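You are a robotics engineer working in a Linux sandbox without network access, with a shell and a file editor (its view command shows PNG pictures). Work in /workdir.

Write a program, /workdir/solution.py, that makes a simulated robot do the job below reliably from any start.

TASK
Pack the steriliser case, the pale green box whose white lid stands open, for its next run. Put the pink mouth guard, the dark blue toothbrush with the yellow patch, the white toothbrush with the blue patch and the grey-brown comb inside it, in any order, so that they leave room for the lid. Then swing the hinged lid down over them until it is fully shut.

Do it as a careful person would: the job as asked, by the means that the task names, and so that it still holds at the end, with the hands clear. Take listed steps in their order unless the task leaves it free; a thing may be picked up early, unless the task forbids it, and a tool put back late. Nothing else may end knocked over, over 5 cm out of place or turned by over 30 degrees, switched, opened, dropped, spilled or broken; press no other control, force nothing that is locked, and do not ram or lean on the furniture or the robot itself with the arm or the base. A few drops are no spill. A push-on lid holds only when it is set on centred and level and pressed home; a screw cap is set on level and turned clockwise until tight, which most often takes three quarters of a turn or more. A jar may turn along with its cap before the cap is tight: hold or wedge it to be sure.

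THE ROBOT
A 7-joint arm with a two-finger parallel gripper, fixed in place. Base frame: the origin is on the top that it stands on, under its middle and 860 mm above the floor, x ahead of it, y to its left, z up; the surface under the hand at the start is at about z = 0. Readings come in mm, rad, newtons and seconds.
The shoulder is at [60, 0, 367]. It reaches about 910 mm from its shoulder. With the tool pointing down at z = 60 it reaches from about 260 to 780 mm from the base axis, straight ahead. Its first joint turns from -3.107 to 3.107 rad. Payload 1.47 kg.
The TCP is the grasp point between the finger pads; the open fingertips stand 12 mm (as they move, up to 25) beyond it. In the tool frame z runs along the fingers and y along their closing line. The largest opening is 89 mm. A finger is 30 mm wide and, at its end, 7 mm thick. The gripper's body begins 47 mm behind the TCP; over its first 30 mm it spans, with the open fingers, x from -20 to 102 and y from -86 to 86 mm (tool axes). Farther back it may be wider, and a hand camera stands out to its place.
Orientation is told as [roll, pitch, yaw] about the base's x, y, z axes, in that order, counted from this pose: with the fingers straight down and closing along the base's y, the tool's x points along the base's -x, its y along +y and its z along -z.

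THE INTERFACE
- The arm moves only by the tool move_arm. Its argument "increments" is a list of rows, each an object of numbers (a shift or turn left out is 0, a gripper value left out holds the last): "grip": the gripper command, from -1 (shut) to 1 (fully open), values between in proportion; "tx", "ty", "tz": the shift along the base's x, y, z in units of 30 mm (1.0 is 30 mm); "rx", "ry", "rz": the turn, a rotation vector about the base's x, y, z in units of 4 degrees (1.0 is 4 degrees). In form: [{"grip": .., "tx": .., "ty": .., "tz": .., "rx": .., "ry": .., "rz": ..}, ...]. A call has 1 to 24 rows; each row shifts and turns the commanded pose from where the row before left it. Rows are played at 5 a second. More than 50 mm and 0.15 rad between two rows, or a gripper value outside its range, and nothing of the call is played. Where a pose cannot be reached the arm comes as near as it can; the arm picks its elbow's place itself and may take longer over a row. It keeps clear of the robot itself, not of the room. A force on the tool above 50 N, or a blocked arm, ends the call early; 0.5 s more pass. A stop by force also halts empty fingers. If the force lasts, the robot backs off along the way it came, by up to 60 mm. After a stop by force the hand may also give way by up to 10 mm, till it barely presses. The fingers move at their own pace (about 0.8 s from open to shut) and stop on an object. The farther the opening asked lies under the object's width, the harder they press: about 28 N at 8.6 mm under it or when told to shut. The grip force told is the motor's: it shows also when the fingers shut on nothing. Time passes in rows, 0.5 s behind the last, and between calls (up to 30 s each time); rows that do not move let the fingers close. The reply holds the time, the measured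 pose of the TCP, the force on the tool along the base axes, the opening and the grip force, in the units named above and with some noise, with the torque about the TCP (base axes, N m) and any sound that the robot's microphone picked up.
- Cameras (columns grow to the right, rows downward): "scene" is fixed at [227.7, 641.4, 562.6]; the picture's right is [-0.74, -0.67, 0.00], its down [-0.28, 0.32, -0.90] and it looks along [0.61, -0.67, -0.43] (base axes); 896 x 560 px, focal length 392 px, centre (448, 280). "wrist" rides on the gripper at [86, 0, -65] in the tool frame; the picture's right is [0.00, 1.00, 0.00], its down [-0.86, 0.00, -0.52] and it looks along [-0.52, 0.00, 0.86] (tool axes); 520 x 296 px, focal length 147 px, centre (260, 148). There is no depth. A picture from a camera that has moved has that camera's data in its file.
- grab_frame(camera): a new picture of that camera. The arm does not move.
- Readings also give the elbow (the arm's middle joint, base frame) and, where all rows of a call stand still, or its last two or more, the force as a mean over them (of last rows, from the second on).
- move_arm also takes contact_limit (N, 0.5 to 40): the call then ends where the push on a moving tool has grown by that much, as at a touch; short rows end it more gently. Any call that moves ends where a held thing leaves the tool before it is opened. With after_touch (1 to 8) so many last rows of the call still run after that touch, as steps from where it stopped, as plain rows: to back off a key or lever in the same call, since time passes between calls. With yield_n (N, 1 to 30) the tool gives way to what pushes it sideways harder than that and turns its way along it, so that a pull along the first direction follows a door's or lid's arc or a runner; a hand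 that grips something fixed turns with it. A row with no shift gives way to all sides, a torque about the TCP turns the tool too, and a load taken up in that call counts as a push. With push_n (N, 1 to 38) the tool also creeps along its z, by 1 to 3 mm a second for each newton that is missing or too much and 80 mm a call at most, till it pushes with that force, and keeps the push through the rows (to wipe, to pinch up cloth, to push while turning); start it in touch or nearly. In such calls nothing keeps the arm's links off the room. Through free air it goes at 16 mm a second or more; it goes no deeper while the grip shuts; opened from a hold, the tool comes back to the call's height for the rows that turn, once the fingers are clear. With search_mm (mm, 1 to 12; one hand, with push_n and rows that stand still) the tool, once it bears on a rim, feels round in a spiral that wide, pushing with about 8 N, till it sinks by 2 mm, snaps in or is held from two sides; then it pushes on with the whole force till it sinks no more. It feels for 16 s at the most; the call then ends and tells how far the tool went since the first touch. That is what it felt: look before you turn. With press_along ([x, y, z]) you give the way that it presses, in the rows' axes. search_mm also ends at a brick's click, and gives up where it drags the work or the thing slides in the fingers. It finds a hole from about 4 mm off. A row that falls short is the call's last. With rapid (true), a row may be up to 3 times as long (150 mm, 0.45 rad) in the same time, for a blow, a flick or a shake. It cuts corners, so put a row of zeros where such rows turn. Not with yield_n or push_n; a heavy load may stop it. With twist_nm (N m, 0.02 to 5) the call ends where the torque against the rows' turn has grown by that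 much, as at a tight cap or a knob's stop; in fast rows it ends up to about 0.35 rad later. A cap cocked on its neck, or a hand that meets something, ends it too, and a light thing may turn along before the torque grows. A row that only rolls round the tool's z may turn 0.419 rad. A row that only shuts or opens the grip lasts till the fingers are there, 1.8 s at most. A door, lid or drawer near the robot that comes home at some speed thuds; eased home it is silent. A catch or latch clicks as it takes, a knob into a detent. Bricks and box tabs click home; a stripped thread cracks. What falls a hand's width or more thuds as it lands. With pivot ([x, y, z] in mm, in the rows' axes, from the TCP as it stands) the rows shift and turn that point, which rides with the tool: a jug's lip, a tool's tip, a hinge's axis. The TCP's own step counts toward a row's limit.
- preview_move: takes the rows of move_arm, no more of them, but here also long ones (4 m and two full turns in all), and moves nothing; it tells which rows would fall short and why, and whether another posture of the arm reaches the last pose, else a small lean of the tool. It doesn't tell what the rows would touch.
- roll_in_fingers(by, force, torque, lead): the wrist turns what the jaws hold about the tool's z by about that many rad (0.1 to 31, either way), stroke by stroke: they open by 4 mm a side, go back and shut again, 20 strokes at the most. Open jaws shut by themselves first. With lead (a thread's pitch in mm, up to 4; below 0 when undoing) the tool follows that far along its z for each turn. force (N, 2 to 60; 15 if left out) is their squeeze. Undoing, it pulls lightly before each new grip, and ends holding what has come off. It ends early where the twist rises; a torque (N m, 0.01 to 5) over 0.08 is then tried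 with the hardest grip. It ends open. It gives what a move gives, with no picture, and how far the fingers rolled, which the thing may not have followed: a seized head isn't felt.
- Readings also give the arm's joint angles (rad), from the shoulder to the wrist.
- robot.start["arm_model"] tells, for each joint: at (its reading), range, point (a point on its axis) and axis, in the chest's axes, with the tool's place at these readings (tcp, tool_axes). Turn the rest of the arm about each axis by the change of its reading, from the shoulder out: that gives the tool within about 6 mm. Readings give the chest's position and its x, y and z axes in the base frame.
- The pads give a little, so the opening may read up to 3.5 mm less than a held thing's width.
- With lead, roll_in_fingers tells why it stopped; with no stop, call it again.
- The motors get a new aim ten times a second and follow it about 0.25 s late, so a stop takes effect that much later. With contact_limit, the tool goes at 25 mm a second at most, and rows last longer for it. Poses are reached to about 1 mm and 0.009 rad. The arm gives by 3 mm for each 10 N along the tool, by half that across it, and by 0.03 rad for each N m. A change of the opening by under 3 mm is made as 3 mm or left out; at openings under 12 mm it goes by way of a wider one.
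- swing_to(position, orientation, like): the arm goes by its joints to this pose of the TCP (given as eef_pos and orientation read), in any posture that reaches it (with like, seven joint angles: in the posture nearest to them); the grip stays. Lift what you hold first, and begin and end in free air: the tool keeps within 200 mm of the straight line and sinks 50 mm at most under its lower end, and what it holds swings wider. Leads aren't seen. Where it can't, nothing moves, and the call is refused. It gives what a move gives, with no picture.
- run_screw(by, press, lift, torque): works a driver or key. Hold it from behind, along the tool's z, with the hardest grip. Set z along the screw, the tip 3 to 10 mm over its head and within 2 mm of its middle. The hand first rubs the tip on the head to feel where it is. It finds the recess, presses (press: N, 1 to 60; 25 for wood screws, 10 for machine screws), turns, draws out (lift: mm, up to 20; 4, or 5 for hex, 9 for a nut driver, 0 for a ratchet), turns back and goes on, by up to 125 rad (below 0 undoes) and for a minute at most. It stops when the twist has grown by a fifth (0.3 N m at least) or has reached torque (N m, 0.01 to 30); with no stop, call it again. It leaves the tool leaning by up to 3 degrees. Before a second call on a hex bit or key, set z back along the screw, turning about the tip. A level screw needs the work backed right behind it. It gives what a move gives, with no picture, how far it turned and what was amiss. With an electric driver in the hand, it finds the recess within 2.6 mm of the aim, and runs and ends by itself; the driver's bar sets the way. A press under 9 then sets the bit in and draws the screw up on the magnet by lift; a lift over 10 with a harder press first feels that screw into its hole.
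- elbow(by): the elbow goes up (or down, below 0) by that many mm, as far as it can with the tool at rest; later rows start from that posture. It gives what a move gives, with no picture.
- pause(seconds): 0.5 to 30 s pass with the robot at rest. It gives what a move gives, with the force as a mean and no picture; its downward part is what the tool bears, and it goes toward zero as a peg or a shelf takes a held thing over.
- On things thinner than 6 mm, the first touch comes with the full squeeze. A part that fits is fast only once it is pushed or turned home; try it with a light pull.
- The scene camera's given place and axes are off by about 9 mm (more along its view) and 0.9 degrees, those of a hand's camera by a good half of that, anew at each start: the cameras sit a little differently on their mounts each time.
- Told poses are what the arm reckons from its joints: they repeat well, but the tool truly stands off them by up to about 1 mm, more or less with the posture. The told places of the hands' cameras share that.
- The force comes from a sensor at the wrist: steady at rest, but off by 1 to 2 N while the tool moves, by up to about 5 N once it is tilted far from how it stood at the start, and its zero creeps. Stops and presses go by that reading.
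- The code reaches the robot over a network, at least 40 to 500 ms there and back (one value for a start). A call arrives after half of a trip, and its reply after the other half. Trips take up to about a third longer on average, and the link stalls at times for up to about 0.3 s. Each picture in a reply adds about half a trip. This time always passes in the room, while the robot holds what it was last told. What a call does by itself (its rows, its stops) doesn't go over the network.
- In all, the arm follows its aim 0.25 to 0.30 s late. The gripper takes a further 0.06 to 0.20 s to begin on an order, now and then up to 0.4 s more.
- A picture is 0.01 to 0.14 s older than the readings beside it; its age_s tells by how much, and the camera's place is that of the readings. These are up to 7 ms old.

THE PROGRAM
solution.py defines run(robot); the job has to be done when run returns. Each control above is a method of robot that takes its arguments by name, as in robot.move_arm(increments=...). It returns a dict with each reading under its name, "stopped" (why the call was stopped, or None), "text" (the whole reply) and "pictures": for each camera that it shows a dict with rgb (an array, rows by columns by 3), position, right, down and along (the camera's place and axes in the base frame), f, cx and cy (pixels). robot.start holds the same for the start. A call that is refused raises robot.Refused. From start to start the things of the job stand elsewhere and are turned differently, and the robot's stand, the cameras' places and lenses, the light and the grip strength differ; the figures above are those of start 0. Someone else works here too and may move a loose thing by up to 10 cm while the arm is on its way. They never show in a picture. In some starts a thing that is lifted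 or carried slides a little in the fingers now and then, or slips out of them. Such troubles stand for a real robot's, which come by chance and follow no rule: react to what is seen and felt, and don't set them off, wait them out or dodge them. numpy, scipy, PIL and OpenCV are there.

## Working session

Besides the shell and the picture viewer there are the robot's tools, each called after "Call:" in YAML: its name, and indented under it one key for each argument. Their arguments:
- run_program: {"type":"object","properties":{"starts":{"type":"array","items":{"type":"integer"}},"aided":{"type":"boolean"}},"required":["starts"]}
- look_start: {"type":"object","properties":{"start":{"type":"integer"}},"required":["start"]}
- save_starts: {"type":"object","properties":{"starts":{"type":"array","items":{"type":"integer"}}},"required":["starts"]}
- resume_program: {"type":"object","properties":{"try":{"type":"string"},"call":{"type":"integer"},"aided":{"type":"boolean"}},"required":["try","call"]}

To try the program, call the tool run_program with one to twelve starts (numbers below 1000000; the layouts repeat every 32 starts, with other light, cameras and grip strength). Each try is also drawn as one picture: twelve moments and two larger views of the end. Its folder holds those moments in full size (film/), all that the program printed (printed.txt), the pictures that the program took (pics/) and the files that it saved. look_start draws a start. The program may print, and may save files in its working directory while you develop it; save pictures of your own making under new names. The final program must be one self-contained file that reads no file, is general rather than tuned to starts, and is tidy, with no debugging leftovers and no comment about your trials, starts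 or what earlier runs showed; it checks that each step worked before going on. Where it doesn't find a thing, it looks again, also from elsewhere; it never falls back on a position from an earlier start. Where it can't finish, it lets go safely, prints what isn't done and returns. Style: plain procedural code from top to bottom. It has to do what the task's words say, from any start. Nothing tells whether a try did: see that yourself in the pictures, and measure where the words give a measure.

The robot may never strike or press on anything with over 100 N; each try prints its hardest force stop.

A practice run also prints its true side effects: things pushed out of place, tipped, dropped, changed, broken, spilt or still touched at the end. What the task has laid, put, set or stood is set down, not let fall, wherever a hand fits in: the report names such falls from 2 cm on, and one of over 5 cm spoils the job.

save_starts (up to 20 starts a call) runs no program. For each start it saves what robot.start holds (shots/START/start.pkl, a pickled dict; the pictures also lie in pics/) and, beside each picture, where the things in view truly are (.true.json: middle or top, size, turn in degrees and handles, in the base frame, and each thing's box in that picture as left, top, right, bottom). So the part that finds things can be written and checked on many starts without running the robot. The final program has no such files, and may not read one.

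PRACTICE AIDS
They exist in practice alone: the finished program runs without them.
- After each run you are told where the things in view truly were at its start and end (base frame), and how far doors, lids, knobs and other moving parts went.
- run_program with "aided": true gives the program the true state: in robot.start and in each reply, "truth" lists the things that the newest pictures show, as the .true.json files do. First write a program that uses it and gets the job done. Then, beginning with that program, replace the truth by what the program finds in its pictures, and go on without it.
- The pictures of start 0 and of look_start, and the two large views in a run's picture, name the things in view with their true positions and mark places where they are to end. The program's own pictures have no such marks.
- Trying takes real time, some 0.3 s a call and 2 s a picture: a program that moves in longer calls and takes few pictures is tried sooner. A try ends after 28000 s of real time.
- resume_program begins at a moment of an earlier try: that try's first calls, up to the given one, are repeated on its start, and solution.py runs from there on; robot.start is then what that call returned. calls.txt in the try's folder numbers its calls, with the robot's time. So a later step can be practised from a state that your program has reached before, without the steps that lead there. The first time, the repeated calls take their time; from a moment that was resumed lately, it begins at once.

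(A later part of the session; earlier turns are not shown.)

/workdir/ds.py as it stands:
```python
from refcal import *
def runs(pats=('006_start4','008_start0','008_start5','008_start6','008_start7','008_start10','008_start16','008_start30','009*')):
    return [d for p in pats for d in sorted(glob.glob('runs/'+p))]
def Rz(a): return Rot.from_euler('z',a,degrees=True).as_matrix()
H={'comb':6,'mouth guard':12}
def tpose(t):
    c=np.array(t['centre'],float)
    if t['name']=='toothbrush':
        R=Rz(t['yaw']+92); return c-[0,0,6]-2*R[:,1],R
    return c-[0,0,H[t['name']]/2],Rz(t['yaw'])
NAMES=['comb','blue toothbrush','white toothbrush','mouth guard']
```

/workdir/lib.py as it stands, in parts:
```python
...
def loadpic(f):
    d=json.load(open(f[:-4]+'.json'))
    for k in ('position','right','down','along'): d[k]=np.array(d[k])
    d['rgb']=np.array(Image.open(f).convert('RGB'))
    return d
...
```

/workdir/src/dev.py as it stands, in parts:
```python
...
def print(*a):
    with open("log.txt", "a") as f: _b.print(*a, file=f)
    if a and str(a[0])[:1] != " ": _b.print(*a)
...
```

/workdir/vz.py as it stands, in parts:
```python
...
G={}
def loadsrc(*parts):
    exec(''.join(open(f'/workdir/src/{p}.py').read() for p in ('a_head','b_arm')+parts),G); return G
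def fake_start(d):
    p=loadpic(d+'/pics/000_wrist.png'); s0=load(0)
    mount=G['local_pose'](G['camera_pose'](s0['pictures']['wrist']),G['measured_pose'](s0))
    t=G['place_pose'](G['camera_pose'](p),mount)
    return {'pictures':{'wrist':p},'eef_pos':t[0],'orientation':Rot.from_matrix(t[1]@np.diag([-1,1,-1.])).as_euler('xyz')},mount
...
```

Call:
run_program:
  starts: [112,113,114,115,116,117,118,119,120,121,122,123]

```text
start 112: the program ran to its end; ended at 327 s after 149 calls; force stops 0; side effects: none; picture: runs/026_start112/film.png
truly, at the start (base frame, mm): mouth guard middle [208.0, 327.0, 6.0], turned 110.0 degrees; UV steriliser middle [481.0, 69.0, 39.0], turned 126.0 degrees; toothbrush middle [383.0, 314.0, 6.0], turned -47.0 degrees; toothbrush middle [315.0, 334.0, 6.0], turned -47.0 degrees; comb middle [492.0, 347.0, 3.0], turned -139.0 degrees; UV steriliser lid middle [411.0, 17.0, 144.0], turned to 98.5 degrees (shut 0.0, open 105.0)
truly, at the end (base frame, mm): UV steriliser middle [482.0, 71.0, 38.0], turned 127.0 degrees; UV steriliser lid middle [487.0, 76.0, 79.0], turned to -0.0 degrees (shut 0.0, open 105.0); UV steriliser cord middle [516.0, 25.0, 20.0]; UV steriliser plug middle [612.0, -43.0, 21.0], turned -135.0 degrees; red gel nail stand middle [339.0, 14.0, 13.0], turned -135.0 degrees; brass hoop middle [629.0, 233.0, 3.0], turned -135.0 degrees; nail lamp start button middle [438.0, -184.0, 94.0], slid to -0.0 (shut 0.0, open 3.0); gold ring middle [573.0, 304.0, 3.0], turned -135.0 degrees; nail lamp middle [437.0, -182.0, 46.0], turned -135.0 degrees; ultrasonic bath lid middle [829.0, 231.0, 114.0], turned to -0.0 degrees (shut 0.0, open 105.0); silver bangle middle [679.0, 325.0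, 4.0], turned -135.0 degrees; teal gel nail stand middle [233.0, -21.0, 13.0], turned -135.0 degrees; ultrasonic bath middle [826.0, 235.0, 55.0], turned -135.0 degrees; nail polish bottle middle [240.0, -141.0, 36.0], turned -135.0 degrees; nail lamp plug middle [526.0, -342.0, 130.0], turned -135.0 degrees; water jug middle [643.0, 474.0, 73.0], turned 115.0 degrees
truly, parts that move: UV steriliser lid turns from 0 (shut) to 105 (open) degrees: 98.5 at the start, -0 to 102 on the way, -0 at the end; UV steriliser start button slides from 0 (shut) to 3 (open) mm: -0 at the start, -0 to -0 on the way, -0 at the end; nail lamp start button slides from 0 (shut) to 3 (open) mm: -0 at the start, -0 to -0 on the way, -0 at the end; ultrasonic bath start button slides from 0 (shut) to 3 (open) mm: -0 at the start, -0 to -0 on the way, -0 at the end; ultrasonic bath lid turns from 0 (shut) to 105 (open) degrees: -0 at the start, -0 to -0 on the way, -0 at the end
The case is packed and its lid is shut.

start 113: the program ran to its end; ended at 350 s after 164 calls; force stops 0; side effects: none; picture: runs/026_start113/film.png
truly, at the start (base frame, mm): mouth guard middle [301.0, 177.0, 6.0], turned 74.0 degrees; UV steriliser middle [481.0, 156.0, 35.0], turned -135.0 degrees; toothbrush middle [383.0, 314.0, 6.0], turned -47.0 degrees; toothbrush middle [315.0, 334.0, 6.0], turned -47.0 degrees; comb middle [494.0, 346.0, 3.0], turned 34.0 degrees; UV steriliser lid middle [539.0, 97.0, 145.0], turned to 100.1 degrees (shut 0.0, open 105.0); face wash bottle middle [446.0, -332.0, 659.0], turned -135.0 degrees; sun lotion bottle middle [640.0, -138.0, 681.0], turned -128.0 degrees; nail lamp start button middle [438.0, -184.0, 94.0], slid to -0.0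 (shut 0.0, open 3.0); make-up remover bottle middle [700.0, -78.0, 674.0], turned -135.0 degrees; hand gel bottle middle [375.0, -403.0, 659.0], turned -135.0 degrees; nail lamp middle [437.0, -182.0, 46.0], turned -135.0 degrees; red gel nail stand middle [339.0, 14.0, 13.0], turned -135.0 degrees
truly, at the end (base frame, mm): UV steriliser middle [482.0, 156.0, 35.0], turned -135.0 degrees; UV steriliser lid middle [477.0, 160.0, 76.0], turned to -0.0 degrees (shut 0.0, open 105.0); UV steriliser start button middle [403.0, 171.0, 35.0], slid to -0.0 (shut 0.0, open 3.0); UV steriliser cord middle [572.0, 47.0, 16.0]; gold ring middle [573.0, 304.0, 3.0], turned -135.0 degrees; brass hoop middle [629.0, 233.0, 3.0], turned -135.0 degrees; red gel nail stand middle [339.0, 14.0, 13.0], turned -135.0 degrees; ultrasonic bath start button middle [741.0, 270.0, 55.0], slid to -0.0 (shut 0.0, open 3.0); UV steriliser plug middle [615.0, -49.0, 22.0], turned -135.0 degrees; silver bangle middle [679.0, 325.0, 4.0], turned -135.0 degrees; water jug middle [643.0, 474.0, 73.0], turned 115.0 degrees; teal gel nail stand middle [233.0, -21.0, 13.0], turned -135.0 degrees; nail lamp start button middle [438.0, -184.0, 94.0], slid to -0.0 (shut 0.0, open 3.0); ultrasonic bath lid middle [829.0, 231.0, 114.0], turned to -0.0 degrees (shut 0.0, open 105.0); nail lamp middle [437.0, -182.0, 46.0], turned -135.0 degrees; ultrasonic bath middle [826.0, 235.0, 55.0], turned -135.0 degrees
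truly, parts that move: UV steriliser lid turns from 0 (shut) to 105 (open) degrees: 100.1 at the start, -0 to 105 on the way, -0 at the end; nail lamp start button slides from 0 (shut) to 3 (open) mm: -0 at the start, -0 to -0 on the way, -0 at the end; UV steriliser start button slides from 0 (shut) to 3 (open) mm: -0 at the start, -0 to -0 on the way, -0 at the end; wax warmer dial turns from 0 (shut) to 240 (open) degrees: 0 at the start, 0 to 0 on the way, 0 at the end; ultrasonic bath start button slides from 0 (shut) to 3 (open) mm: -0 at the start, -0 to -0 on the way, -0 at the end; ultrasonic bath lid turns from 0 (shut) to 105 (open) degrees: -0 at the start, -0 to -0 on the way, -0 at the end
The case is packed and its lid is shut.

start 114: the program ran to its end; ended at 409 s after 181 calls; force stops 0; side effects: none; picture: runs/026_start114/film.png
truly, at the start (base frame, mm): mouth guard middle [255.0, 42.0, 6.0], turned 73.0 degrees; UV steriliser middle [469.0, -274.0, 35.0], turned -86.0 degrees; toothbrush middle [493.0, -49.0, 6.0], turned -92.0 degrees; toothbrush middle [459.0, 14.0, 6.0], turned -92.0 degrees; comb middle [372.0, 117.0, 3.0], turned 14.0 degrees; UV steriliser lid middle [551.0, -268.0, 145.0], turned to 100.1 degrees (shut 0.0, open 105.0); red gel nail stand middle [250.0, -230.0, 13.0], turned -180.0 degrees; gold ring middle [620.0, -190.0, 3.0], turned -180.0 degrees; brass hoop middle [610.0, -280.0, 3.0], turned -180.0 degrees
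truly, at the end (base frame, mm): UV steriliser middle [469.0, -274.0, 35.0], turned -85.0 degrees; UV steriliser lid middle [463.0, -275.0, 76.0], turned to -0.0 degrees (shut 0.0, open 105.0); UV steriliser cord middle [564.0, -310.0, 26.0]; UV steriliser plug middle [577.0, -353.0, 22.0], turned 180.0 degrees; red gel nail stand middle [250.0, -230.0, 13.0], turned -180.0 degrees; brass hoop middle [610.0, -280.0, 3.0], turned -180.0 degrees; gold ring middle [620.0, -190.0, 3.0], turned -180.0 degrees; nail lamp start button middle [180.0, -440.0, 94.0], slid to -0.0 (shut 0.0, open 3.0); ultrasonic bath start button middle [715.0, -333.0, 55.0], slid to -0.0 (shut 0.0, open 3.0); nail lamp middle [180.0, -438.0, 46.0], turned -180.0 degrees; ultrasonic bath lid middle [750.0, -423.0, 114.0], turned to -0.0 degrees (shut 0.0, open 105.0); silver bangle middle [710.0, -250.0, 4.0], turned 180.0 degrees; teal gel nail stand middle [150.0, -180.0, 13.0], turned -180.0 degrees; ultrasonic bath middle [750.0, -419.0, 55.0], turned -180.0 degrees; nail polish bottle middle [70.0, -270.0, 36.0], turned -180.0 degrees; water jug middle [790.0, -120.0, 73.0], turned 70.0 degrees
truly, parts that move: UV steriliser lid turns from 0 (shut) to 105 (open) degrees: 100.1 at the start, -0 to 100.4 on the way, -0 at the end; ultrasonic bath start button slides from 0 (shut) to 3 (open) mm: -0 at the start, -0 to -0 on the way, -0 at the end; ultrasonic bath lid turns from 0 (shut) to 105 (open) degrees: -0 at the start, -0 to -0 on the way, -0 at the end; nail lamp start button slides from 0 (shut) to 3 (open) mm: -0 at the start, -0 to -0 on the way, -0 at the end; nail drawer slides from 0 (shut) to 400 (open) mm: 0 at the start, 0 to 0 on the way, 0 at the end; battery drawer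 slides from 0 (shut) to 400 (open) mm: 0 at the start, 0 to 0 on the way, 0 at the end; UV steriliser start button slides from 0 (shut) to 3 (open) mm: -0 at the start, -0 to -0 on the way, -0 at the end
The white toothbrush slipped out of the fingers.
The case is packed and its lid is shut.

start 115: the program ran to its end; ended at 341 s after 156 calls; force stops 0; side effects: none; picture: runs/026_start115/film.png
truly, at the start (base frame, mm): mouth guard middle [227.0, 226.0, 6.0], turned 156.0 degrees; UV steriliser middle [530.0, 132.0, 35.0], turned 144.0 degrees; toothbrush middle [383.0, 314.0, 6.0], turned -47.0 degrees; toothbrush middle [315.0, 334.0, 6.0], turned -47.0 degrees; comb middle [218.0, 367.0, 3.0], turned -65.0 degrees; UV steriliser lid middle [482.0, 64.0, 145.0], turned to 100.1 degrees (shut 0.0, open 105.0); nail lamp start button middle [438.0, -184.0, 94.0], slid to -0.0 (shut 0.0, open 3.0); nail lamp middle [437.0, -182.0, 46.0], turned -135.0 degrees; red gel nail stand middle [339.0, 14.0, 13.0], turned -135.0 degrees; UV steriliser cord middle [516.0, 21.0, 18.0]; nail lamp plug middle [526.0, -342.0, 130.0], turned -135.0 degrees; nail polish bottle middle [240.0, -141.0, 36.0], turned -135.0 degrees; teal gel nail stand middle [233.0, -21.0, 13.0], turned -135.0 degrees; UV steriliser plug middle [615.0, -49.0, 22.0], turned -135.0 degrees; nail polish bottle middle [184.0, -113.0, 36.0], turned -115.0 degrees
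truly, at the end (base frame, mm): UV steriliser middle [530.0, 132.0, 35.0], turned 144.0 degrees; UV steriliser lid middle [534.0, 137.0, 76.0], turned to -0.0 degrees (shut 0.0, open 105.0); brass hoop middle [629.0, 233.0, 3.0], turned -135.0 degrees; UV steriliser cord middle [516.0, 21.0, 18.0]; gold ring middle [573.0, 304.0, 3.0], turned -135.0 degrees; ultrasonic bath start button middle [741.0, 270.0, 55.0], slid to -0.0 (shut 0.0, open 3.0); ultrasonic bath lid middle [829.0, 231.0, 114.0], turned to -0.0 degrees (shut 0.0, open 105.0); UV steriliser plug middle [615.0, -49.0, 22.0], turned -135.0 degrees; silver bangle middle [679.0, 325.0, 4.0], turned -135.0 degrees; ultrasonic bath middle [826.0, 235.0, 55.0], turned -135.0 degrees; red gel nail stand middle [339.0, 14.0, 13.0], turned -135.0 degrees; water jug middle [643.0, 474.0, 73.0], turned 115.0 degrees; ultrasonic bath plug middle [929.0, 61.0, 130.0], turned -135.0 degrees; nail lamp start button middle [438.0, -184.0, 94.0], slid to -0.0 (shut 0.0, open 3.0); nail lamp middle [437.0, -182.0, 46.0], turned -135.0 degrees; ultrasonic bath cord middle [913.0, 102.0, 29.0]
truly, parts that move: UV steriliser lid turns from 0 (shut) to 105 (open) degrees: 100.1 at the start, -0 to 100.3 on the way, -0 at the end; nail lamp start button slides from 0 (shut) to 3 (open) mm: -0 at the start, -0 to -0 on the way, -0 at the end; UV steriliser start button slides from 0 (shut) to 3 (open) mm: -0 at the start, -0 to -0 on the way, -0 at the end; wax warmer dial turns from 0 (shut) to 240 (open) degrees: 0 at the start, 0 to 0 on the way, 0 at the end; ultrasonic bath start button slides from 0 (shut) to 3 (open) mm: -0 at the start, -0 to -0 on the way, -0 at the end; ultrasonic bath lid turns from 0 (shut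) to 105 (open) degrees: -0 at the start, -0 to -0 on the way, -0 at the end
The case is packed and its lid is shut.

start 116: the program ran to its end; ended at 345 s after 156 calls; force stops 0; side effects: none; picture: runs/026_start116/film.png
truly, at the start (base frame, mm): mouth guard middle [136.0, 260.0, 6.0], turned 175.0 degrees; UV steriliser middle [475.0, 88.0, 35.0], turned -113.0 degrees; toothbrush middle [348.0, 278.0, 6.0], turned -47.0 degrees; toothbrush middle [280.0, 299.0, 6.0], turned -47.0 degrees; comb middle [389.0, 512.0, 3.0], turned 175.0 degrees; UV steriliser lid middle [551.0, 55.0, 145.0], turned to 100.0 degrees (shut 0.0, open 105.0)
truly, at the end (base frame, mm): UV steriliser middle [477.0, 87.0, 35.0], turned -113.0 degrees; UV steriliser lid middle [471.0, 89.0, 76.0], turned to -0.0 degrees (shut 0.0, open 105.0); UV steriliser cord middle [543.0, -1.0, 16.0]; red gel nail stand middle [304.0, -21.0, 13.0], turned -135.0 degrees; brass hoop middle [594.0, 198.0, 3.0], turned -135.0 degrees; gold ring middle [537.0, 269.0, 3.0], turned -135.0 degrees; UV steriliser plug middle [580.0, -85.0, 22.0], turned -135.0 degrees; nail lamp start button middle [403.0, -219.0, 94.0], slid to -0.0 (shut 0.0, open 3.0); ultrasonic bath start button middle [706.0, 235.0, 55.0], slid to -0.0 (shut 0.0, open 3.0); silver bangle middle [643.0, 290.0, 4.0], turned -135.0 degrees; teal gel nail stand middle [198.0, -57.0, 13.0], turned -135.0 degrees; nail lamp middle [402.0, -218.0, 46.0], turned -135.0 degrees; ultrasonic bath lid middle [794.0, 196.0, 114.0], turned to -0.0 degrees (shut 0.0, open 105.0); water jug middle [608.0, 439.0, 73.0], turned 115.0 degrees; ultrasonic bath middle [791.0, 199.0, 55.0], turned -135.0 degrees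; nail polish bottle middle [205.0, -177.0, 36.0], turned -135.0 degrees
truly, parts that move: UV steriliser lid turns from 0 (shut) to 105 (open) degrees: 100 at the start, -0 to 102.5 on the way, -0 at the end; UV steriliser start button slides from 0 (shut) to 3 (open) mm: -0 at the start, -0 to -0 on the way, -0 at the end; ultrasonic bath start button slides from 0 (shut) to 3 (open) mm: -0 at the start, -0 to -0 on the way, -0 at the end; ultrasonic bath lid turns from 0 (shut) to 105 (open) degrees: -0 at the start, -0 to -0 on the way, -0 at the end; nail lamp start button slides from 0 (shut) to 3 (open) mm: -0 at the start, -0 to -0 on the way, -0 at the end
The case is packed and its lid is shut.

start 117: the program ran to its end; ended at 351 s after 146 calls; force stops 0; side effects: none; picture: runs/026_start117/film.png
truly, at the start (base frame, mm): mouth guard middle [526.0, 236.0, 6.0], turned 56.0 degrees; UV steriliser middle [542.0, 90.0, 35.0], turned -135.0 degrees; toothbrush middle [383.0, 314.0, 6.0], turned -47.0 degrees; toothbrush middle [315.0, 334.0, 6.0], turned -47.0 degrees; comb middle [157.0, 318.0, 3.0], turned 111.0 degrees; UV steriliser lid middle [601.0, 31.0, 145.0], turned to 100.1 degrees (shut 0.0, open 105.0); UV steriliser start button middle [463.0, 105.0, 35.0], slid to -0.0 (shut 0.0, open 3.0); red gel nail stand middle [339.0, 14.0, 13.0], turned -135.0 degrees; nail lamp start button middle [438.0, -184.0, 94.0], slid to -0.0 (shut 0.0, open 3.0); teal gel nail stand middle [233.0, -21.0, 13.0], turned -135.0 degrees; UV steriliser plug middle [615.0, -49.0, 22.0], turned -135.0 degrees; nail lamp middle [437.0, -182.0, 46.0], turned -135.0 degrees; nail polish bottle middle [240.0, -141.0, 36.0],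 turned -135.0 degrees; nail polish bottle middle [184.0, -113.0, 36.0], turned -115.0 degrees; gold ring middle [573.0, 304.0, 3.0], turned -135.0 degrees; brass hoop middle [629.0, 233.0, 3.0], turned -135.0 degrees
truly, at the end (base frame, mm): UV steriliser middle [544.0, 88.0, 35.0], turned -135.0 degrees; UV steriliser lid middle [540.0, 93.0, 76.0], turned to -0.0 degrees (shut 0.0, open 105.0); UV steriliser start button middle [465.0, 104.0, 35.0], slid to -0.0 (shut 0.0, open 3.0); UV steriliser cord middle [593.0, 4.0, 44.0]; UV steriliser plug middle [615.0, -49.0, 22.0], turned -135.0 degrees; brass hoop middle [629.0, 233.0, 3.0], turned -135.0 degrees; gold ring middle [573.0, 304.0, 3.0], turned -135.0 degrees; red gel nail stand middle [339.0, 14.0, 13.0], turned -135.0 degrees; ultrasonic bath start button middle [741.0, 270.0, 55.0], slid to -0.0 (shut 0.0, open 3.0); nail lamp start button middle [438.0, -184.0, 94.0], slid to -0.0 (shut 0.0, open 3.0); ultrasonic bath lid middle [829.0, 231.0, 114.0], turned to -0.0 degrees (shut 0.0, open 105.0); silver bangle middle [679.0, 325.0, 4.0], turned -135.0 degrees; nail lamp middle [437.0, -182.0, 46.0], turned -135.0 degrees; ultrasonic bath middle [826.0, 234.0, 55.0], turned -135.0 degrees; teal gel nail stand middle [233.0, -21.0, 13.0], turned -135.0 degrees; water jug middle [643.0, 474.0, 73.0], turned 115.0 degrees
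truly, parts that move: UV steriliser lid turns from 0 (shut) to 105 (open) degrees: 100.1 at the start, -0 to 105 on the way, -0 at the end; UV steriliser start button slides from 0 (shut) to 3 (open) mm: -0 at the start, -0 to -0 on the way, -0 at the end; nail lamp start button slides from 0 (shut) to 3 (open) mm: -0 at the start, -0 to -0 on the way, -0 at the end; ultrasonic bath start button slides from 0 (shut) to 3 (open) mm: -0 at the start, -0 to -0 on the way, -0 at the end; ultrasonic bath lid turns from 0 (shut) to 105 (open) degrees: -0 at the start, -0 to -0 on the way, -0 at the end
The case is packed and its lid is shut.

start 118: the program ran to its end; ended at 328 s after 156 calls; force stops 0; side effects: none; picture: runs/026_start118/film.png
truly, at the start (base frame, mm): mouth guard middle [304.0, 200.0, 6.0], turned 113.0 degrees; UV steriliser middle [513.0, 102.0, 35.0], turned -165.0 degrees; toothbrush middle [383.0, 314.0, 6.0], turned -47.0 degrees; toothbrush middle [315.0, 334.0, 6.0], turned -47.0 degrees; comb middle [157.0, 293.0, 3.0], turned -59.0 degrees; UV steriliser lid middle [534.0, 22.0, 145.0], turned to 100.1 degrees (shut 0.0, open 105.0); nail lamp start button middle [438.0, -184.0, 94.0], slid to -0.0 (shut 0.0, open 3.0); nail lamp plug middle [526.0, -342.0, 130.0], turned -135.0 degrees; nail lamp middle [437.0, -182.0, 46.0], turned -135.0 degrees; nail lamp cord middle [510.0, -303.0, 29.0]; UV steriliser cord middle [562.0, 10.0, 35.0]; nail polish bottle middle [240.0, -141.0, 36.0], turned -135.0 degrees; UV steriliser plug middle [615.0, -49.0, 22.0], turned -135.0 degrees; red gel nail stand middle [339.0, 14.0, 13.0], turned -135.0 degrees; wax warmer middle [251.0, -336.0, 58.0], turned -135.0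 degrees; wax warmer dial middle [186.0, -271.0, 43.0], turned to 0.0 degrees (shut 0.0, open 240.0)
truly, at the end (base frame, mm): UV steriliser middle [515.0, 100.0, 35.0], turned -166.0 degrees; UV steriliser lid middle [513.0, 106.0, 76.0], turned to -0.0 degrees (shut 0.0, open 105.0); UV steriliser start button middle [455.0, 154.0, 35.0], slid to -0.0 (shut 0.0, open 3.0); UV steriliser cord middle [562.0, 9.0, 35.0]; brass hoop middle [629.0, 233.0, 3.0], turned -135.0 degrees; gold ring middle [573.0, 304.0, 3.0], turned -135.0 degrees; UV steriliser plug middle [615.0, -49.0, 22.0], turned -135.0 degrees; red gel nail stand middle [339.0, 14.0, 13.0], turned -135.0 degrees; ultrasonic bath start button middle [741.0, 270.0, 55.0], slid to -0.0 (shut 0.0, open 3.0); silver bangle middle [679.0, 325.0, 4.0], turned -135.0 degrees; ultrasonic bath lid middle [829.0, 231.0, 114.0], turned to -0.0 degrees (shut 0.0, open 105.0); nail lamp start button middle [438.0, -184.0, 94.0], slid to -0.0 (shut 0.0, open 3.0); nail lamp middle [437.0, -182.0, 46.0], turned -135.0 degrees; ultrasonic bath middle [826.0, 235.0, 55.0], turned -135.0 degrees; water jug middle [643.0, 474.0, 73.0], turned 115.0 degrees; teal gel nail stand middle [233.0, -21.0, 13.0], turned -135.0 degrees
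truly, parts that move: UV steriliser lid turns from 0 (shut) to 105 (open) degrees: 100.1 at the start, -0 to 101.7 on the way, -0 at the end; nail lamp start button slides from 0 (shut) to 3 (open) mm: -0 at the start, -0 to -0 on the way, -0 at the end; wax warmer dial turns from 0 (shut) to 240 (open) degrees: 0 at the start, 0 to 0 on the way, 0 at the end; battery charger switch turns from 0 (shut) to 20 (open) degrees: 0 at the start, 0 to 0 on the way, 0 at the end; UV steriliser start button slides from 0 (shut) to 3 (open) mm: -0 at the start, -0 to -0 on the way, -0 at the end; ultrasonic bath start button slides from 0 (shut) to 3 (open) mm: -0 at the start, -0 to -0 on the way, -0 at the end; ultrasonic bath lid turns from 0 (shut) to 105 (open) degrees: -0 at the start, -0 to -0 on the way, -0 at the end
The case is packed and its lid is shut.

start 119: the program ran to its end; ended at 307 s after 145 calls; force stops 0; side effects: none; picture: runs/026_start119/film.png
truly, at the start (base frame, mm): mouth guard middle [279.0, 75.0, 6.0], turned 28.0 degrees; UV steriliser middle [508.0, 119.0, 35.0], turned 91.0 degrees; toothbrush middle [383.0, 314.0, 6.0], turned -47.0 degrees; toothbrush middle [315.0, 334.0, 6.0], turned -47.0 degrees; comb middle [359.0, 461.0, 3.0], turned 52.0 degrees; UV steriliser lid middle [425.0, 117.0, 145.0], turned to 100.2 degrees (shut 0.0, open 105.0); UV steriliser plug middle [403.0, 60.0, 20.0], turned -137.0 degrees; UV steriliser cord middle [426.0, 71.0, 14.0]; nail lamp start button middle [438.0, -184.0, 94.0], slid to -0.0 (shut 0.0, open 3.0); red gel nail stand middle [339.0, 14.0, 13.0], turned -135.0 degrees; nail lamp middle [437.0, -182.0, 46.0], turned -135.0 degrees; teal gel nail stand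 middle [233.0, -21.0, 13.0], turned -135.0 degrees; brass hoop middle [629.0, 233.0, 3.0], turned -135.0 degrees; nail polish bottle middle [240.0, -141.0, 36.0], turned -135.0 degrees; nail lamp plug middle [526.0, -342.0, 130.0], turned -135.0 degrees; gold ring middle [573.0, 304.0, 3.0], turned -135.0 degrees
truly, at the end (base frame, mm): UV steriliser middle [506.0, 119.0, 35.0], turned 92.0 degrees; UV steriliser lid middle [513.0, 119.0, 76.0], turned to -0.0 degrees (shut 0.0, open 105.0); UV steriliser cord middle [425.0, 71.0, 14.0]; UV steriliser plug middle [403.0, 60.0, 20.0], turned -138.0 degrees; brass hoop middle [629.0, 233.0, 3.0], turned -135.0 degrees; gold ring middle [573.0, 304.0, 3.0], turned -135.0 degrees; ultrasonic bath start button middle [741.0, 270.0, 55.0], slid to -0.0 (shut 0.0, open 3.0); ultrasonic bath lid middle [829.0, 231.0, 114.0], turned to -0.0 degrees (shut 0.0, open 105.0); red gel nail stand middle [339.0, 14.0, 13.0], turned -135.0 degrees; silver bangle middle [679.0, 325.0, 4.0], turned -135.0 degrees; nail lamp start button middle [438.0, -184.0, 94.0], slid to -0.0 (shut 0.0, open 3.0); ultrasonic bath middle [826.0, 235.0, 55.0], turned -135.0 degrees; nail lamp middle [437.0, -182.0, 46.0], turned -135.0 degrees; ultrasonic bath plug middle [929.0, 61.0, 130.0], turned -135.0 degrees; water jug middle [643.0, 474.0, 73.0], turned 115.0 degrees; teal gel nail stand middle [233.0, -21.0, 13.0], turned -135.0 degrees
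truly, parts that move: UV steriliser lid turns from 0 (shut) to 105 (open) degrees: 100.2 at the start, -0 to 102.3 on the way, -0 at the end; nail lamp start button slides from 0 (shut) to 3 (open) mm: -0 at the start, -0 to -0 on the way, -0 at the end; ultrasonic bath start button slides from 0 (shut) to 3 (open) mm: -0 at the start, -0 to -0 on the way, -0 at the end; ultrasonic bath lid turns from 0 (shut) to 105 (open) degrees: -0 at the start, -0 to -0 on the way, -0 at the end; wax warmer dial turns from 0 (shut) to 240 (open) degrees: 0 at the start, 0 to 0 on the way, 0 at the end; UV steriliser start button slides from 0 (shut) to 3 (open) mm: -0 at the start, -0 to -0 on the way, -0 at the end
The case is packed and its lid is shut.

start 120: the program ran to its end; ended at 352 s after 149 calls; force stops 0; side effects: none; picture: runs/026_start120/film.png
truly, at the start (base frame, mm): mouth guard middle [186.0, 203.0, 6.0], turned 46.0 degrees; UV steriliser middle [481.0, 156.0, 35.0], turned -135.0 degrees; toothbrush middle [383.0, 314.0, 6.0], turned -47.0 degrees; toothbrush middle [315.0, 334.0, 6.0], turned -47.0 degrees; comb middle [449.0, 558.0, 3.0], turned 139.0 degrees; UV steriliser lid middle [539.0, 97.0, 145.0], turned to 100.1 degrees (shut 0.0, open 105.0); UV steriliser start button middle [402.0, 171.0, 35.0], slid to -0.0 (shut 0.0, open 3.0)
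truly, at the end (base frame, mm): UV steriliser middle [482.0, 155.0, 35.0], turned -135.0 degrees; UV steriliser lid middle [478.0, 159.0, 76.0], turned to -0.0 degrees (shut 0.0, open 105.0); UV steriliser start button middle [403.0, 170.0, 35.0], slid to -0.0 (shut 0.0, open 3.0); UV steriliser cord middle [572.0, 46.0, 16.0]; gold ring middle [573.0, 304.0, 3.0], turned -135.0 degrees; brass hoop middle [629.0, 233.0, 3.0], turned -135.0 degrees; red gel nail stand middle [339.0, 14.0, 13.0], turned -135.0 degrees; ultrasonic bath start button middle [741.0, 270.0, 55.0], slid to -0.0 (shut 0.0, open 3.0); UV steriliser plug middle [616.0, -50.0, 22.0], turned -135.0 degrees; silver bangle middle [679.0, 325.0, 4.0], turned -135.0 degrees; teal gel nail stand middle [233.0, -21.0, 13.0], turned -135.0 degrees; water jug middle [643.0, 474.0, 73.0], turned 115.0 degrees; nail lamp start button middle [438.0, -184.0, 94.0], slid to -0.0 (shut 0.0, open 3.0); ultrasonic bath lid middle [829.0, 231.0, 114.0], turned to -0.0 degrees (shut 0.0, open 105.0); nail lamp middle [437.0, -182.0, 46.0], turned -135.0 degrees; ultrasonic bath middle [826.0, 235.0, 55.0], turned -135.0 degrees
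truly, parts that move: UV steriliser lid turns from 0 (shut) to 105 (open) degrees: 100.1 at the start, -0 to 103 on the way, -0 at the end; UV steriliser start button slides from 0 (shut) to 3 (open) mm: -0 at the start, -0 to -0 on the way, -0 at the end; ultrasonic bath start button slides from 0 (shut) to 3 (open) mm: -0 at the start, -0 to -0 on the way, -0 at the end; nail lamp start button slides from 0 (shut) to 3 (open) mm: -0 at the start, -0 to -0 on the way, -0 at the end; ultrasonic bath lid turns from 0 (shut) to 105 (open) degrees: -0 at the start, -0 to -0 on the way, -0 at the end
The case is packed and its lid is shut.

start 121: the program ran to its end; ended at 1280 s after 695 calls; force stops 0; side effects: none; picture: runs/026_start121/film.png
truly, at the start (base frame, mm): mouth guard middle [209.0, -58.0, 6.0], turned -8.0 degrees; UV steriliser middle [77.0, -485.0, 38.0], turned -131.0 degrees; toothbrush middle [314.0, -383.0, 6.0], turned -137.0 degrees; toothbrush middle [334.0, -315.0, 6.0], turned -137.0 degrees; comb middle [468.0, -337.0, 3.0], turned -47.0 degrees; UV steriliser lid middle [144.0, -540.0, 147.0], turned to 103.0 degrees (shut 0.0, open 105.0); red gel nail stand middle [14.0, -339.0, 13.0], turned 135.0 degrees
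truly, at the end (base frame, mm): mouth guard middle [71.0, -510.0, 32.0], turned 99.0 degrees; UV steriliser middle [77.0, -485.0, 38.0], turned -131.0 degrees; toothbrush middle [318.0, -338.0, 6.0], turned -146.0 degrees; toothbrush middle [74.0, -466.0, 40.0], turned -140.0 degrees; comb middle [75.0, -479.0, 24.0], turned -130.0 degrees; UV steriliser lid middle [145.0, -541.0, 147.0], turned to 104.4 degrees (shut 0.0, open 105.0); UV steriliser cord middle [61.0, -586.0, 13.0]; red gel nail stand middle [14.0, -340.0, 13.0], turned 135.0 degrees; UV steriliser plug middle [-50.0, -617.0, 22.0], turned 134.0 degrees; nail lamp start button middle [-184.0, -438.0, 94.0], slid to -0.0 (shut 0.0, open 3.0); nail lamp middle [-182.0, -437.0, 46.0], turned 135.0 degrees; brass hoop middle [233.0, -629.0, 3.0], turned 135.0 degrees; gold ring middle [304.0, -573.0, 3.0], turned 135.0 degrees; teal gel nail stand middle [-21.0, -233.0, 13.0], turned 135.0 degrees; nail polish bottle middle [-141.0, -240.0, 36.0], turned 135.0 degrees; ultrasonic bath lid middle [231.0, -829.0, 114.0], turned to -0.0 degrees (shut 0.0, open 105.0)
truly, parts that move: UV steriliser lid turns from 0 (shut) to 105 (open) degrees: 103 at the start, 103 to 104.4 on the way, 104.4 at the end; ultrasonic bath start button slides from 0 (shut) to 3 (open) mm: -0 at the start, -0 to -0 on the way, -0 at the end; nail lamp start button slides from 0 (shut) to 3 (open) mm: -0 at the start, -0 to -0 on the way, -0 at the end; ultrasonic bath lid turns from 0 (shut) to 105 (open) degrees: -0 at the start, -0 to -0 on the way, -0 at the end; UV steriliser start button slides from 0 (shut) to 3 (open) mm: -0 at the start, -0 to -0 on the way, -0 at the end
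The blue toothbrush slipped out of the fingers.
The blue toothbrush slipped out of the fingers.
The mouth guard slipped out of the fingers.
Not done: the blue toothbrush is not in the case.
Not done: the lid is not shut.

start 122: the program ran to its end; ended at 383 s after 187 calls; force stops 0; side effects: none; picture: runs/026_start122/film.png
truly, at the start (base frame, mm): mouth guard middle [285.0, 15.0, 6.0], turned 16.0 degrees; UV steriliser middle [520.0, -193.0, 35.0], turned -97.0 degrees; toothbrush middle [593.0, -49.0, 6.0], turned -92.0 degrees; toothbrush middle [559.0, 14.0, 6.0], turned -92.0 degrees; comb middle [444.0, 127.0, 3.0], turned -42.0 degrees; UV steriliser lid middle [602.0, -203.0, 145.0], turned to 100.1 degrees (shut 0.0, open 105.0); UV steriliser start button middle [448.0, -230.0, 35.0], slid to -0.0 (shut 0.0, open 3.0); teal gel nail stand middle [250.0, -180.0, 13.0], turned -180.0 degrees
truly, at the end (base frame, mm): UV steriliser middle [522.0, -194.0, 35.0], turned -97.0 degrees; UV steriliser lid middle [515.0, -193.0, 76.0], turned to -0.0 degrees (shut 0.0, open 105.0); UV steriliser start button middle [450.0, -231.0, 35.0], slid to -0.0 (shut 0.0, open 3.0); UV steriliser cord middle [619.0, -203.0, 36.0]; UV steriliser plug middle [600.0, -269.0, 22.0], turned 179.0 degrees; red gel nail stand middle [350.0, -230.0, 13.0], turned -180.0 degrees; teal gel nail stand middle [250.0, -180.0, 13.0], turned -180.0 degrees; gold ring middle [720.0, -190.0, 3.0], turned -180.0 degrees; brass hoop middle [710.0, -280.0, 3.0], turned -180.0 degrees; nail lamp start button middle [280.0, -440.0, 94.0], slid to -0.0 (shut 0.0, open 3.0); nail lamp middle [280.0, -438.0, 46.0], turned -180.0 degrees; nail polish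 bottle middle [170.0, -270.0, 36.0], turned -180.0 degrees; nail polish bottle middle [150.0, -210.0, 36.0], turned -160.0 degrees; ultrasonic bath start button middle [815.0, -333.0, 55.0], slid to -0.0 (shut 0.0, open 3.0); silver bangle middle [810.0, -250.0, 4.0], turned 180.0 degrees
truly, parts that move: UV steriliser lid turns from 0 (shut) to 105 (open) degrees: 100.1 at the start, -0 to 102.5 on the way, -0 at the end; UV steriliser start button slides from 0 (shut) to 3 (open) mm: -0 at the start, -0 to -0 on the way, -0 at the end; nail lamp start button slides from 0 (shut) to 3 (open) mm: -0 at the start, -0 to -0 on the way, -0 at the end; ultrasonic bath start button slides from 0 (shut) to 3 (open) mm: -0 at the start, -0 to -0 on the way, -0 at the end; nail drawer slides from 0 (shut) to 400 (open) mm: 0 at the start, 0 to 0 on the way, 0 at the end; battery drawer slides from 0 (shut) to 400 (open) mm: 0 at the start, 0 to 0 on the way, 0 at the end; ultrasonic bath lid turns from 0 (shut) to 105 (open) degrees: -0 at the start, -0 to -0 on the way, -0 at the end; wax warmer dial turns from 0 (shut) to 240 (open) degrees: 0 at the start, 0 to 0 on the way, 0 at the end
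The comb slipped out of the fingers.
The case is packed and its lid is shut.

start 123: the program ran to its end; ended at 412 s after 179 calls; force stops 0; side effects: none; picture: runs/026_start123/film.png
truly, at the start (base frame, mm): mouth guard middle [106.0, 288.0, 6.0], turned 67.0 degrees; UV steriliser middle [479.0, 134.0, 35.0], turned -129.0 degrees; toothbrush middle [383.0, 314.0, 6.0], turned -47.0 degrees; toothbrush middle [315.0, 334.0, 6.0], turned -47.0 degrees; comb middle [441.0, 596.0, 3.0], turned 122.0 degrees; UV steriliser lid middle [544.0, 83.0, 145.0], turned to 100.1 degrees (shut 0.0, open 105.0); UV steriliser start button middle [399.0, 141.0, 35.0], slid to -0.0 (shut 0.0, open 3.0)
truly, at the end (base frame, mm): UV steriliser middle [480.0, 134.0, 35.0], turned -129.0 degrees; UV steriliser lid middle [475.0, 138.0, 76.0], turned to -0.0 degrees (shut 0.0, open 105.0); UV steriliser cord middle [577.0, 41.0, 15.0]; red gel nail stand middle [339.0, 14.0, 13.0], turned -135.0 degrees; gold ring middle [573.0, 304.0, 3.0], turned -135.0 degrees; brass hoop middle [629.0, 233.0, 3.0], turned -135.0 degrees; UV steriliser plug middle [615.0, -49.0, 22.0], turned -135.0 degrees; teal gel nail stand middle [233.0, -21.0, 13.0], turned -135.0 degrees; ultrasonic bath start button middle [741.0, 270.0, 55.0], slid to -0.0 (shut 0.0, open 3.0); silver bangle middle [679.0, 325.0, 4.0], turned -135.0 degrees; nail lamp middle [437.0, -182.0, 46.0], turned -135.0 degrees; water jug middle [643.0, 474.0, 73.0], turned 115.0 degrees; ultrasonic bath lid middle [829.0, 231.0, 114.0], turned to -0.0 degrees (shut 0.0, open 105.0); nail polish bottle middle [240.0, -141.0, 36.0], turned -135.0 degrees; ultrasonic bath middle [826.0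, 235.0, 55.0], turned -135.0 degrees; nail polish bottle middle [184.0, -113.0, 36.0], turned -115.0 degrees
truly, parts that move: UV steriliser lid turns from 0 (shut) to 105 (open) degrees: 100.1 at the start, -0 to 100.3 on the way, -0 at the end; UV steriliser start button slides from 0 (shut) to 3 (open) mm: -0 at the start, -0 to -0 on the way, -0 at the end; nail lamp start button slides from 0 (shut) to 3 (open) mm: -0 at the start, -0 to -0 on the way, -0 at the end; ultrasonic bath start button slides from 0 (shut) to 3 (open) mm: -0 at the start, -0 to -0 on the way, -0 at the end; ultrasonic bath lid turns from 0 (shut) to 105 (open) degrees: -0 at the start, -0 to -0 on the way, -0 at the end
The case is packed and its lid is shut.
```

```bash
cd /workdir; cp solution.py old/sol_026.py; cp -r src old/src5; ./py - <<'E'
from vz import *
import glob
loadsrc('c1_match'); d='runs/026_start121'
st,mount=fake_start(d)
calls=[l.split() for l in open(d+'/calls.txt')]; g=[c for c in calls if c[3].startswith('grab')]
F=sorted(glob.glob(d+'/pics/*_wrist.png'))[1:]; print(len(F),len(g))
out=[]
for f,c in list(zip(F,g))[:60]:
    p=loadpic(f); t=G['place_pose'](G['camera_pose'](p),mount)
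    out.append('%s c%s t%d %s'%(f[-13:-10],c[0],float(c[1]),t[0].round().astype(int).tolist()))
print('; '.join(out))
E
```

```text
129 129
005 c4 t6 [240, -402, 266]; 008 c7 t10 [76, -473, 267]; 013 c11 t19 [468, -337, 191]; 018 c14 t28 [469, -336, 55]; 034 c26 t64 [61, -467, 128]; 046 c35 t80 [70, -478, 265]; 051 c39 t90 [321, -392, 189]; 056 c42 t98 [319, -393, 54]; 073 c56 t118 [311, -385, 190]; 078 c61 t124 [299, -409, 190]; 083 c64 t133 [299, -410, 55]; 102 c80 t160 [265, -364, 190]; 107 c85 t166 [336, -336, 190]; 111 c88 t175 [334, -336, 54]; 122 c97 t189 [329, -326, 190]; 128 c102 t201 [342, -346, 56]; 138 c111 t216 [328, -328, 190]; 144 c116 t228 [322, -317, 57]; 154 c125 t243 [328, -329, 190]; 159 c130 t251 [267, -257, 190]; 164 c134 t257 [313, -298, 190]; 168 c138 t264 [276, -249, 189]; 172 c141 t269 [313, -297, 190]; 175 c144 t274 [266, -254, 190]; 178 c147 t279 [313, -297, 190]; 182 c150 t284 [267, -256, 189]; 185 c153 t289 [313, -297, 190]; 189 c157 t294 [327, -326, 190]; 195 c162 t302 [267, -255, 190]; 198 c165 t311 [319, -318, 60]; 208 c174 t328 [328, -329, 189]; 214 c179 t335 [370, -388, 190]; 217 c182 t344 [348, -355, 58]; 226 c190 t357 [357, -337, 190]; 229 c193 t365 [346, -323, 56]; 237 c200 t375 [336, -311, 190]; 242 c205 t385 [334, -306, 54]; 250 c212 t394 [337, -312, 190]; 255 c217 t400 [363, -345, 190]; 258 c220 t407 [361, -344, 54]; 266 c227 t417 [337, -310, 189]; 271 c232 t427 [340, -315, 57]; 279 c239 t437 [338, -314, 190]; 284 c244 t442 [322, -329, 190]; 287 c247 t450 [346, -334, 59]; 295 c254 t459 [337, -311, 190]; 300 c259 t470 [333, -305, 55]; 304 c263 t475 [353, -334, 190]; 307 c266 t482 [354, -331, 55]; 312 c270 t488 [288, -228, 190]; 315 c273 t497 [344, -314, 59]; 318 c276 t500 [338, -299, 60]; 326 c283 t511 [339, -313, 189]; 331 c288 t517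 [290, -248, 190]; 334 c291 t525 [326, -297, 59]; 341 c298 t536 [338, -313, 190]; 347 c303 t546 [332, -307, 56]; 351 c307 t551 [345, -323, 191]; 354 c310 t559 [345, -323, 54]; 362 c317 t571 [243, -142, 190]
```

View /workdir/runs/026_start121/film.png

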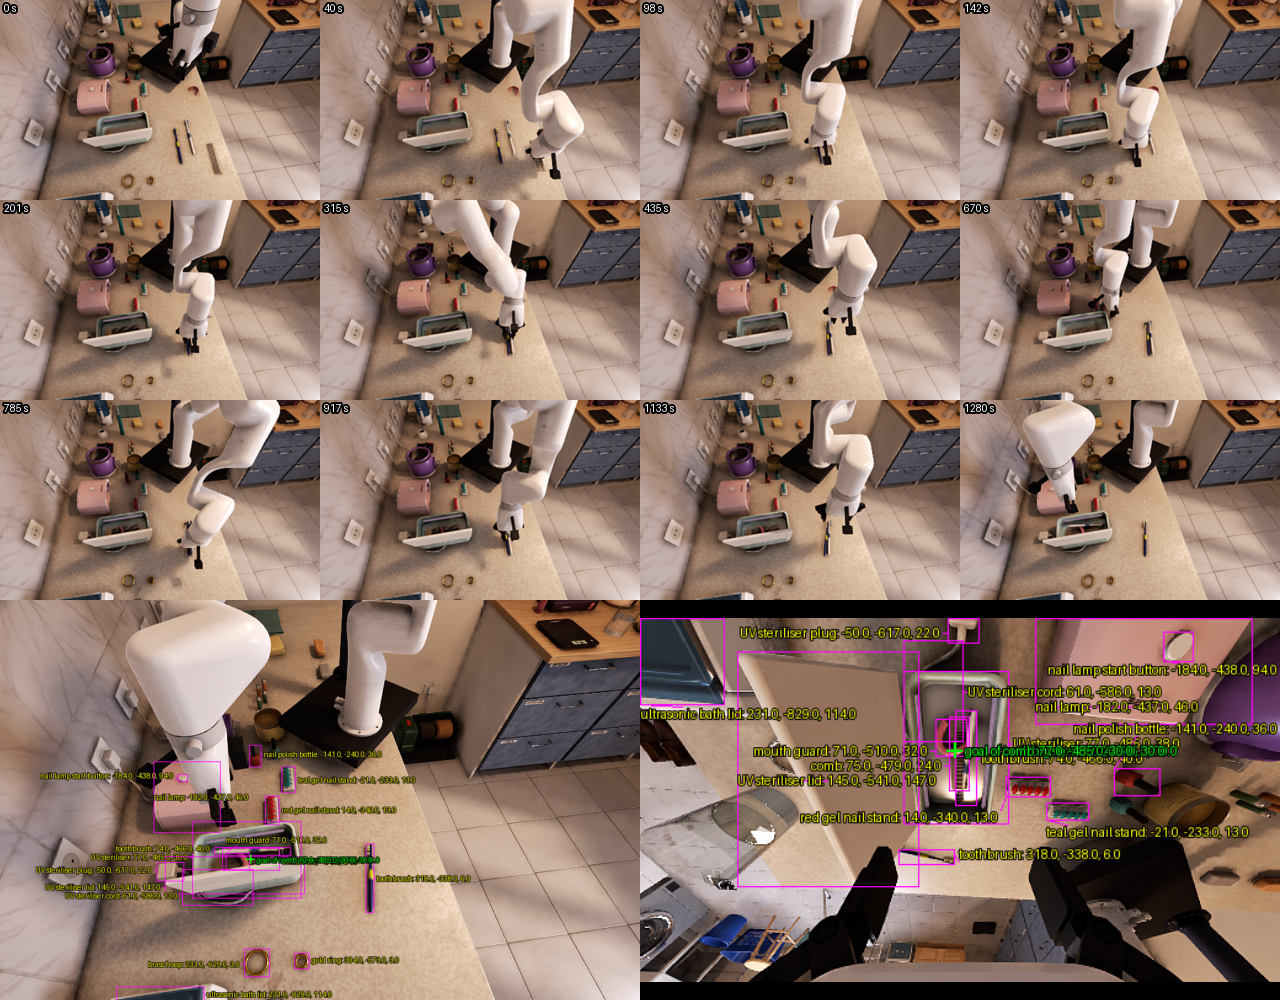

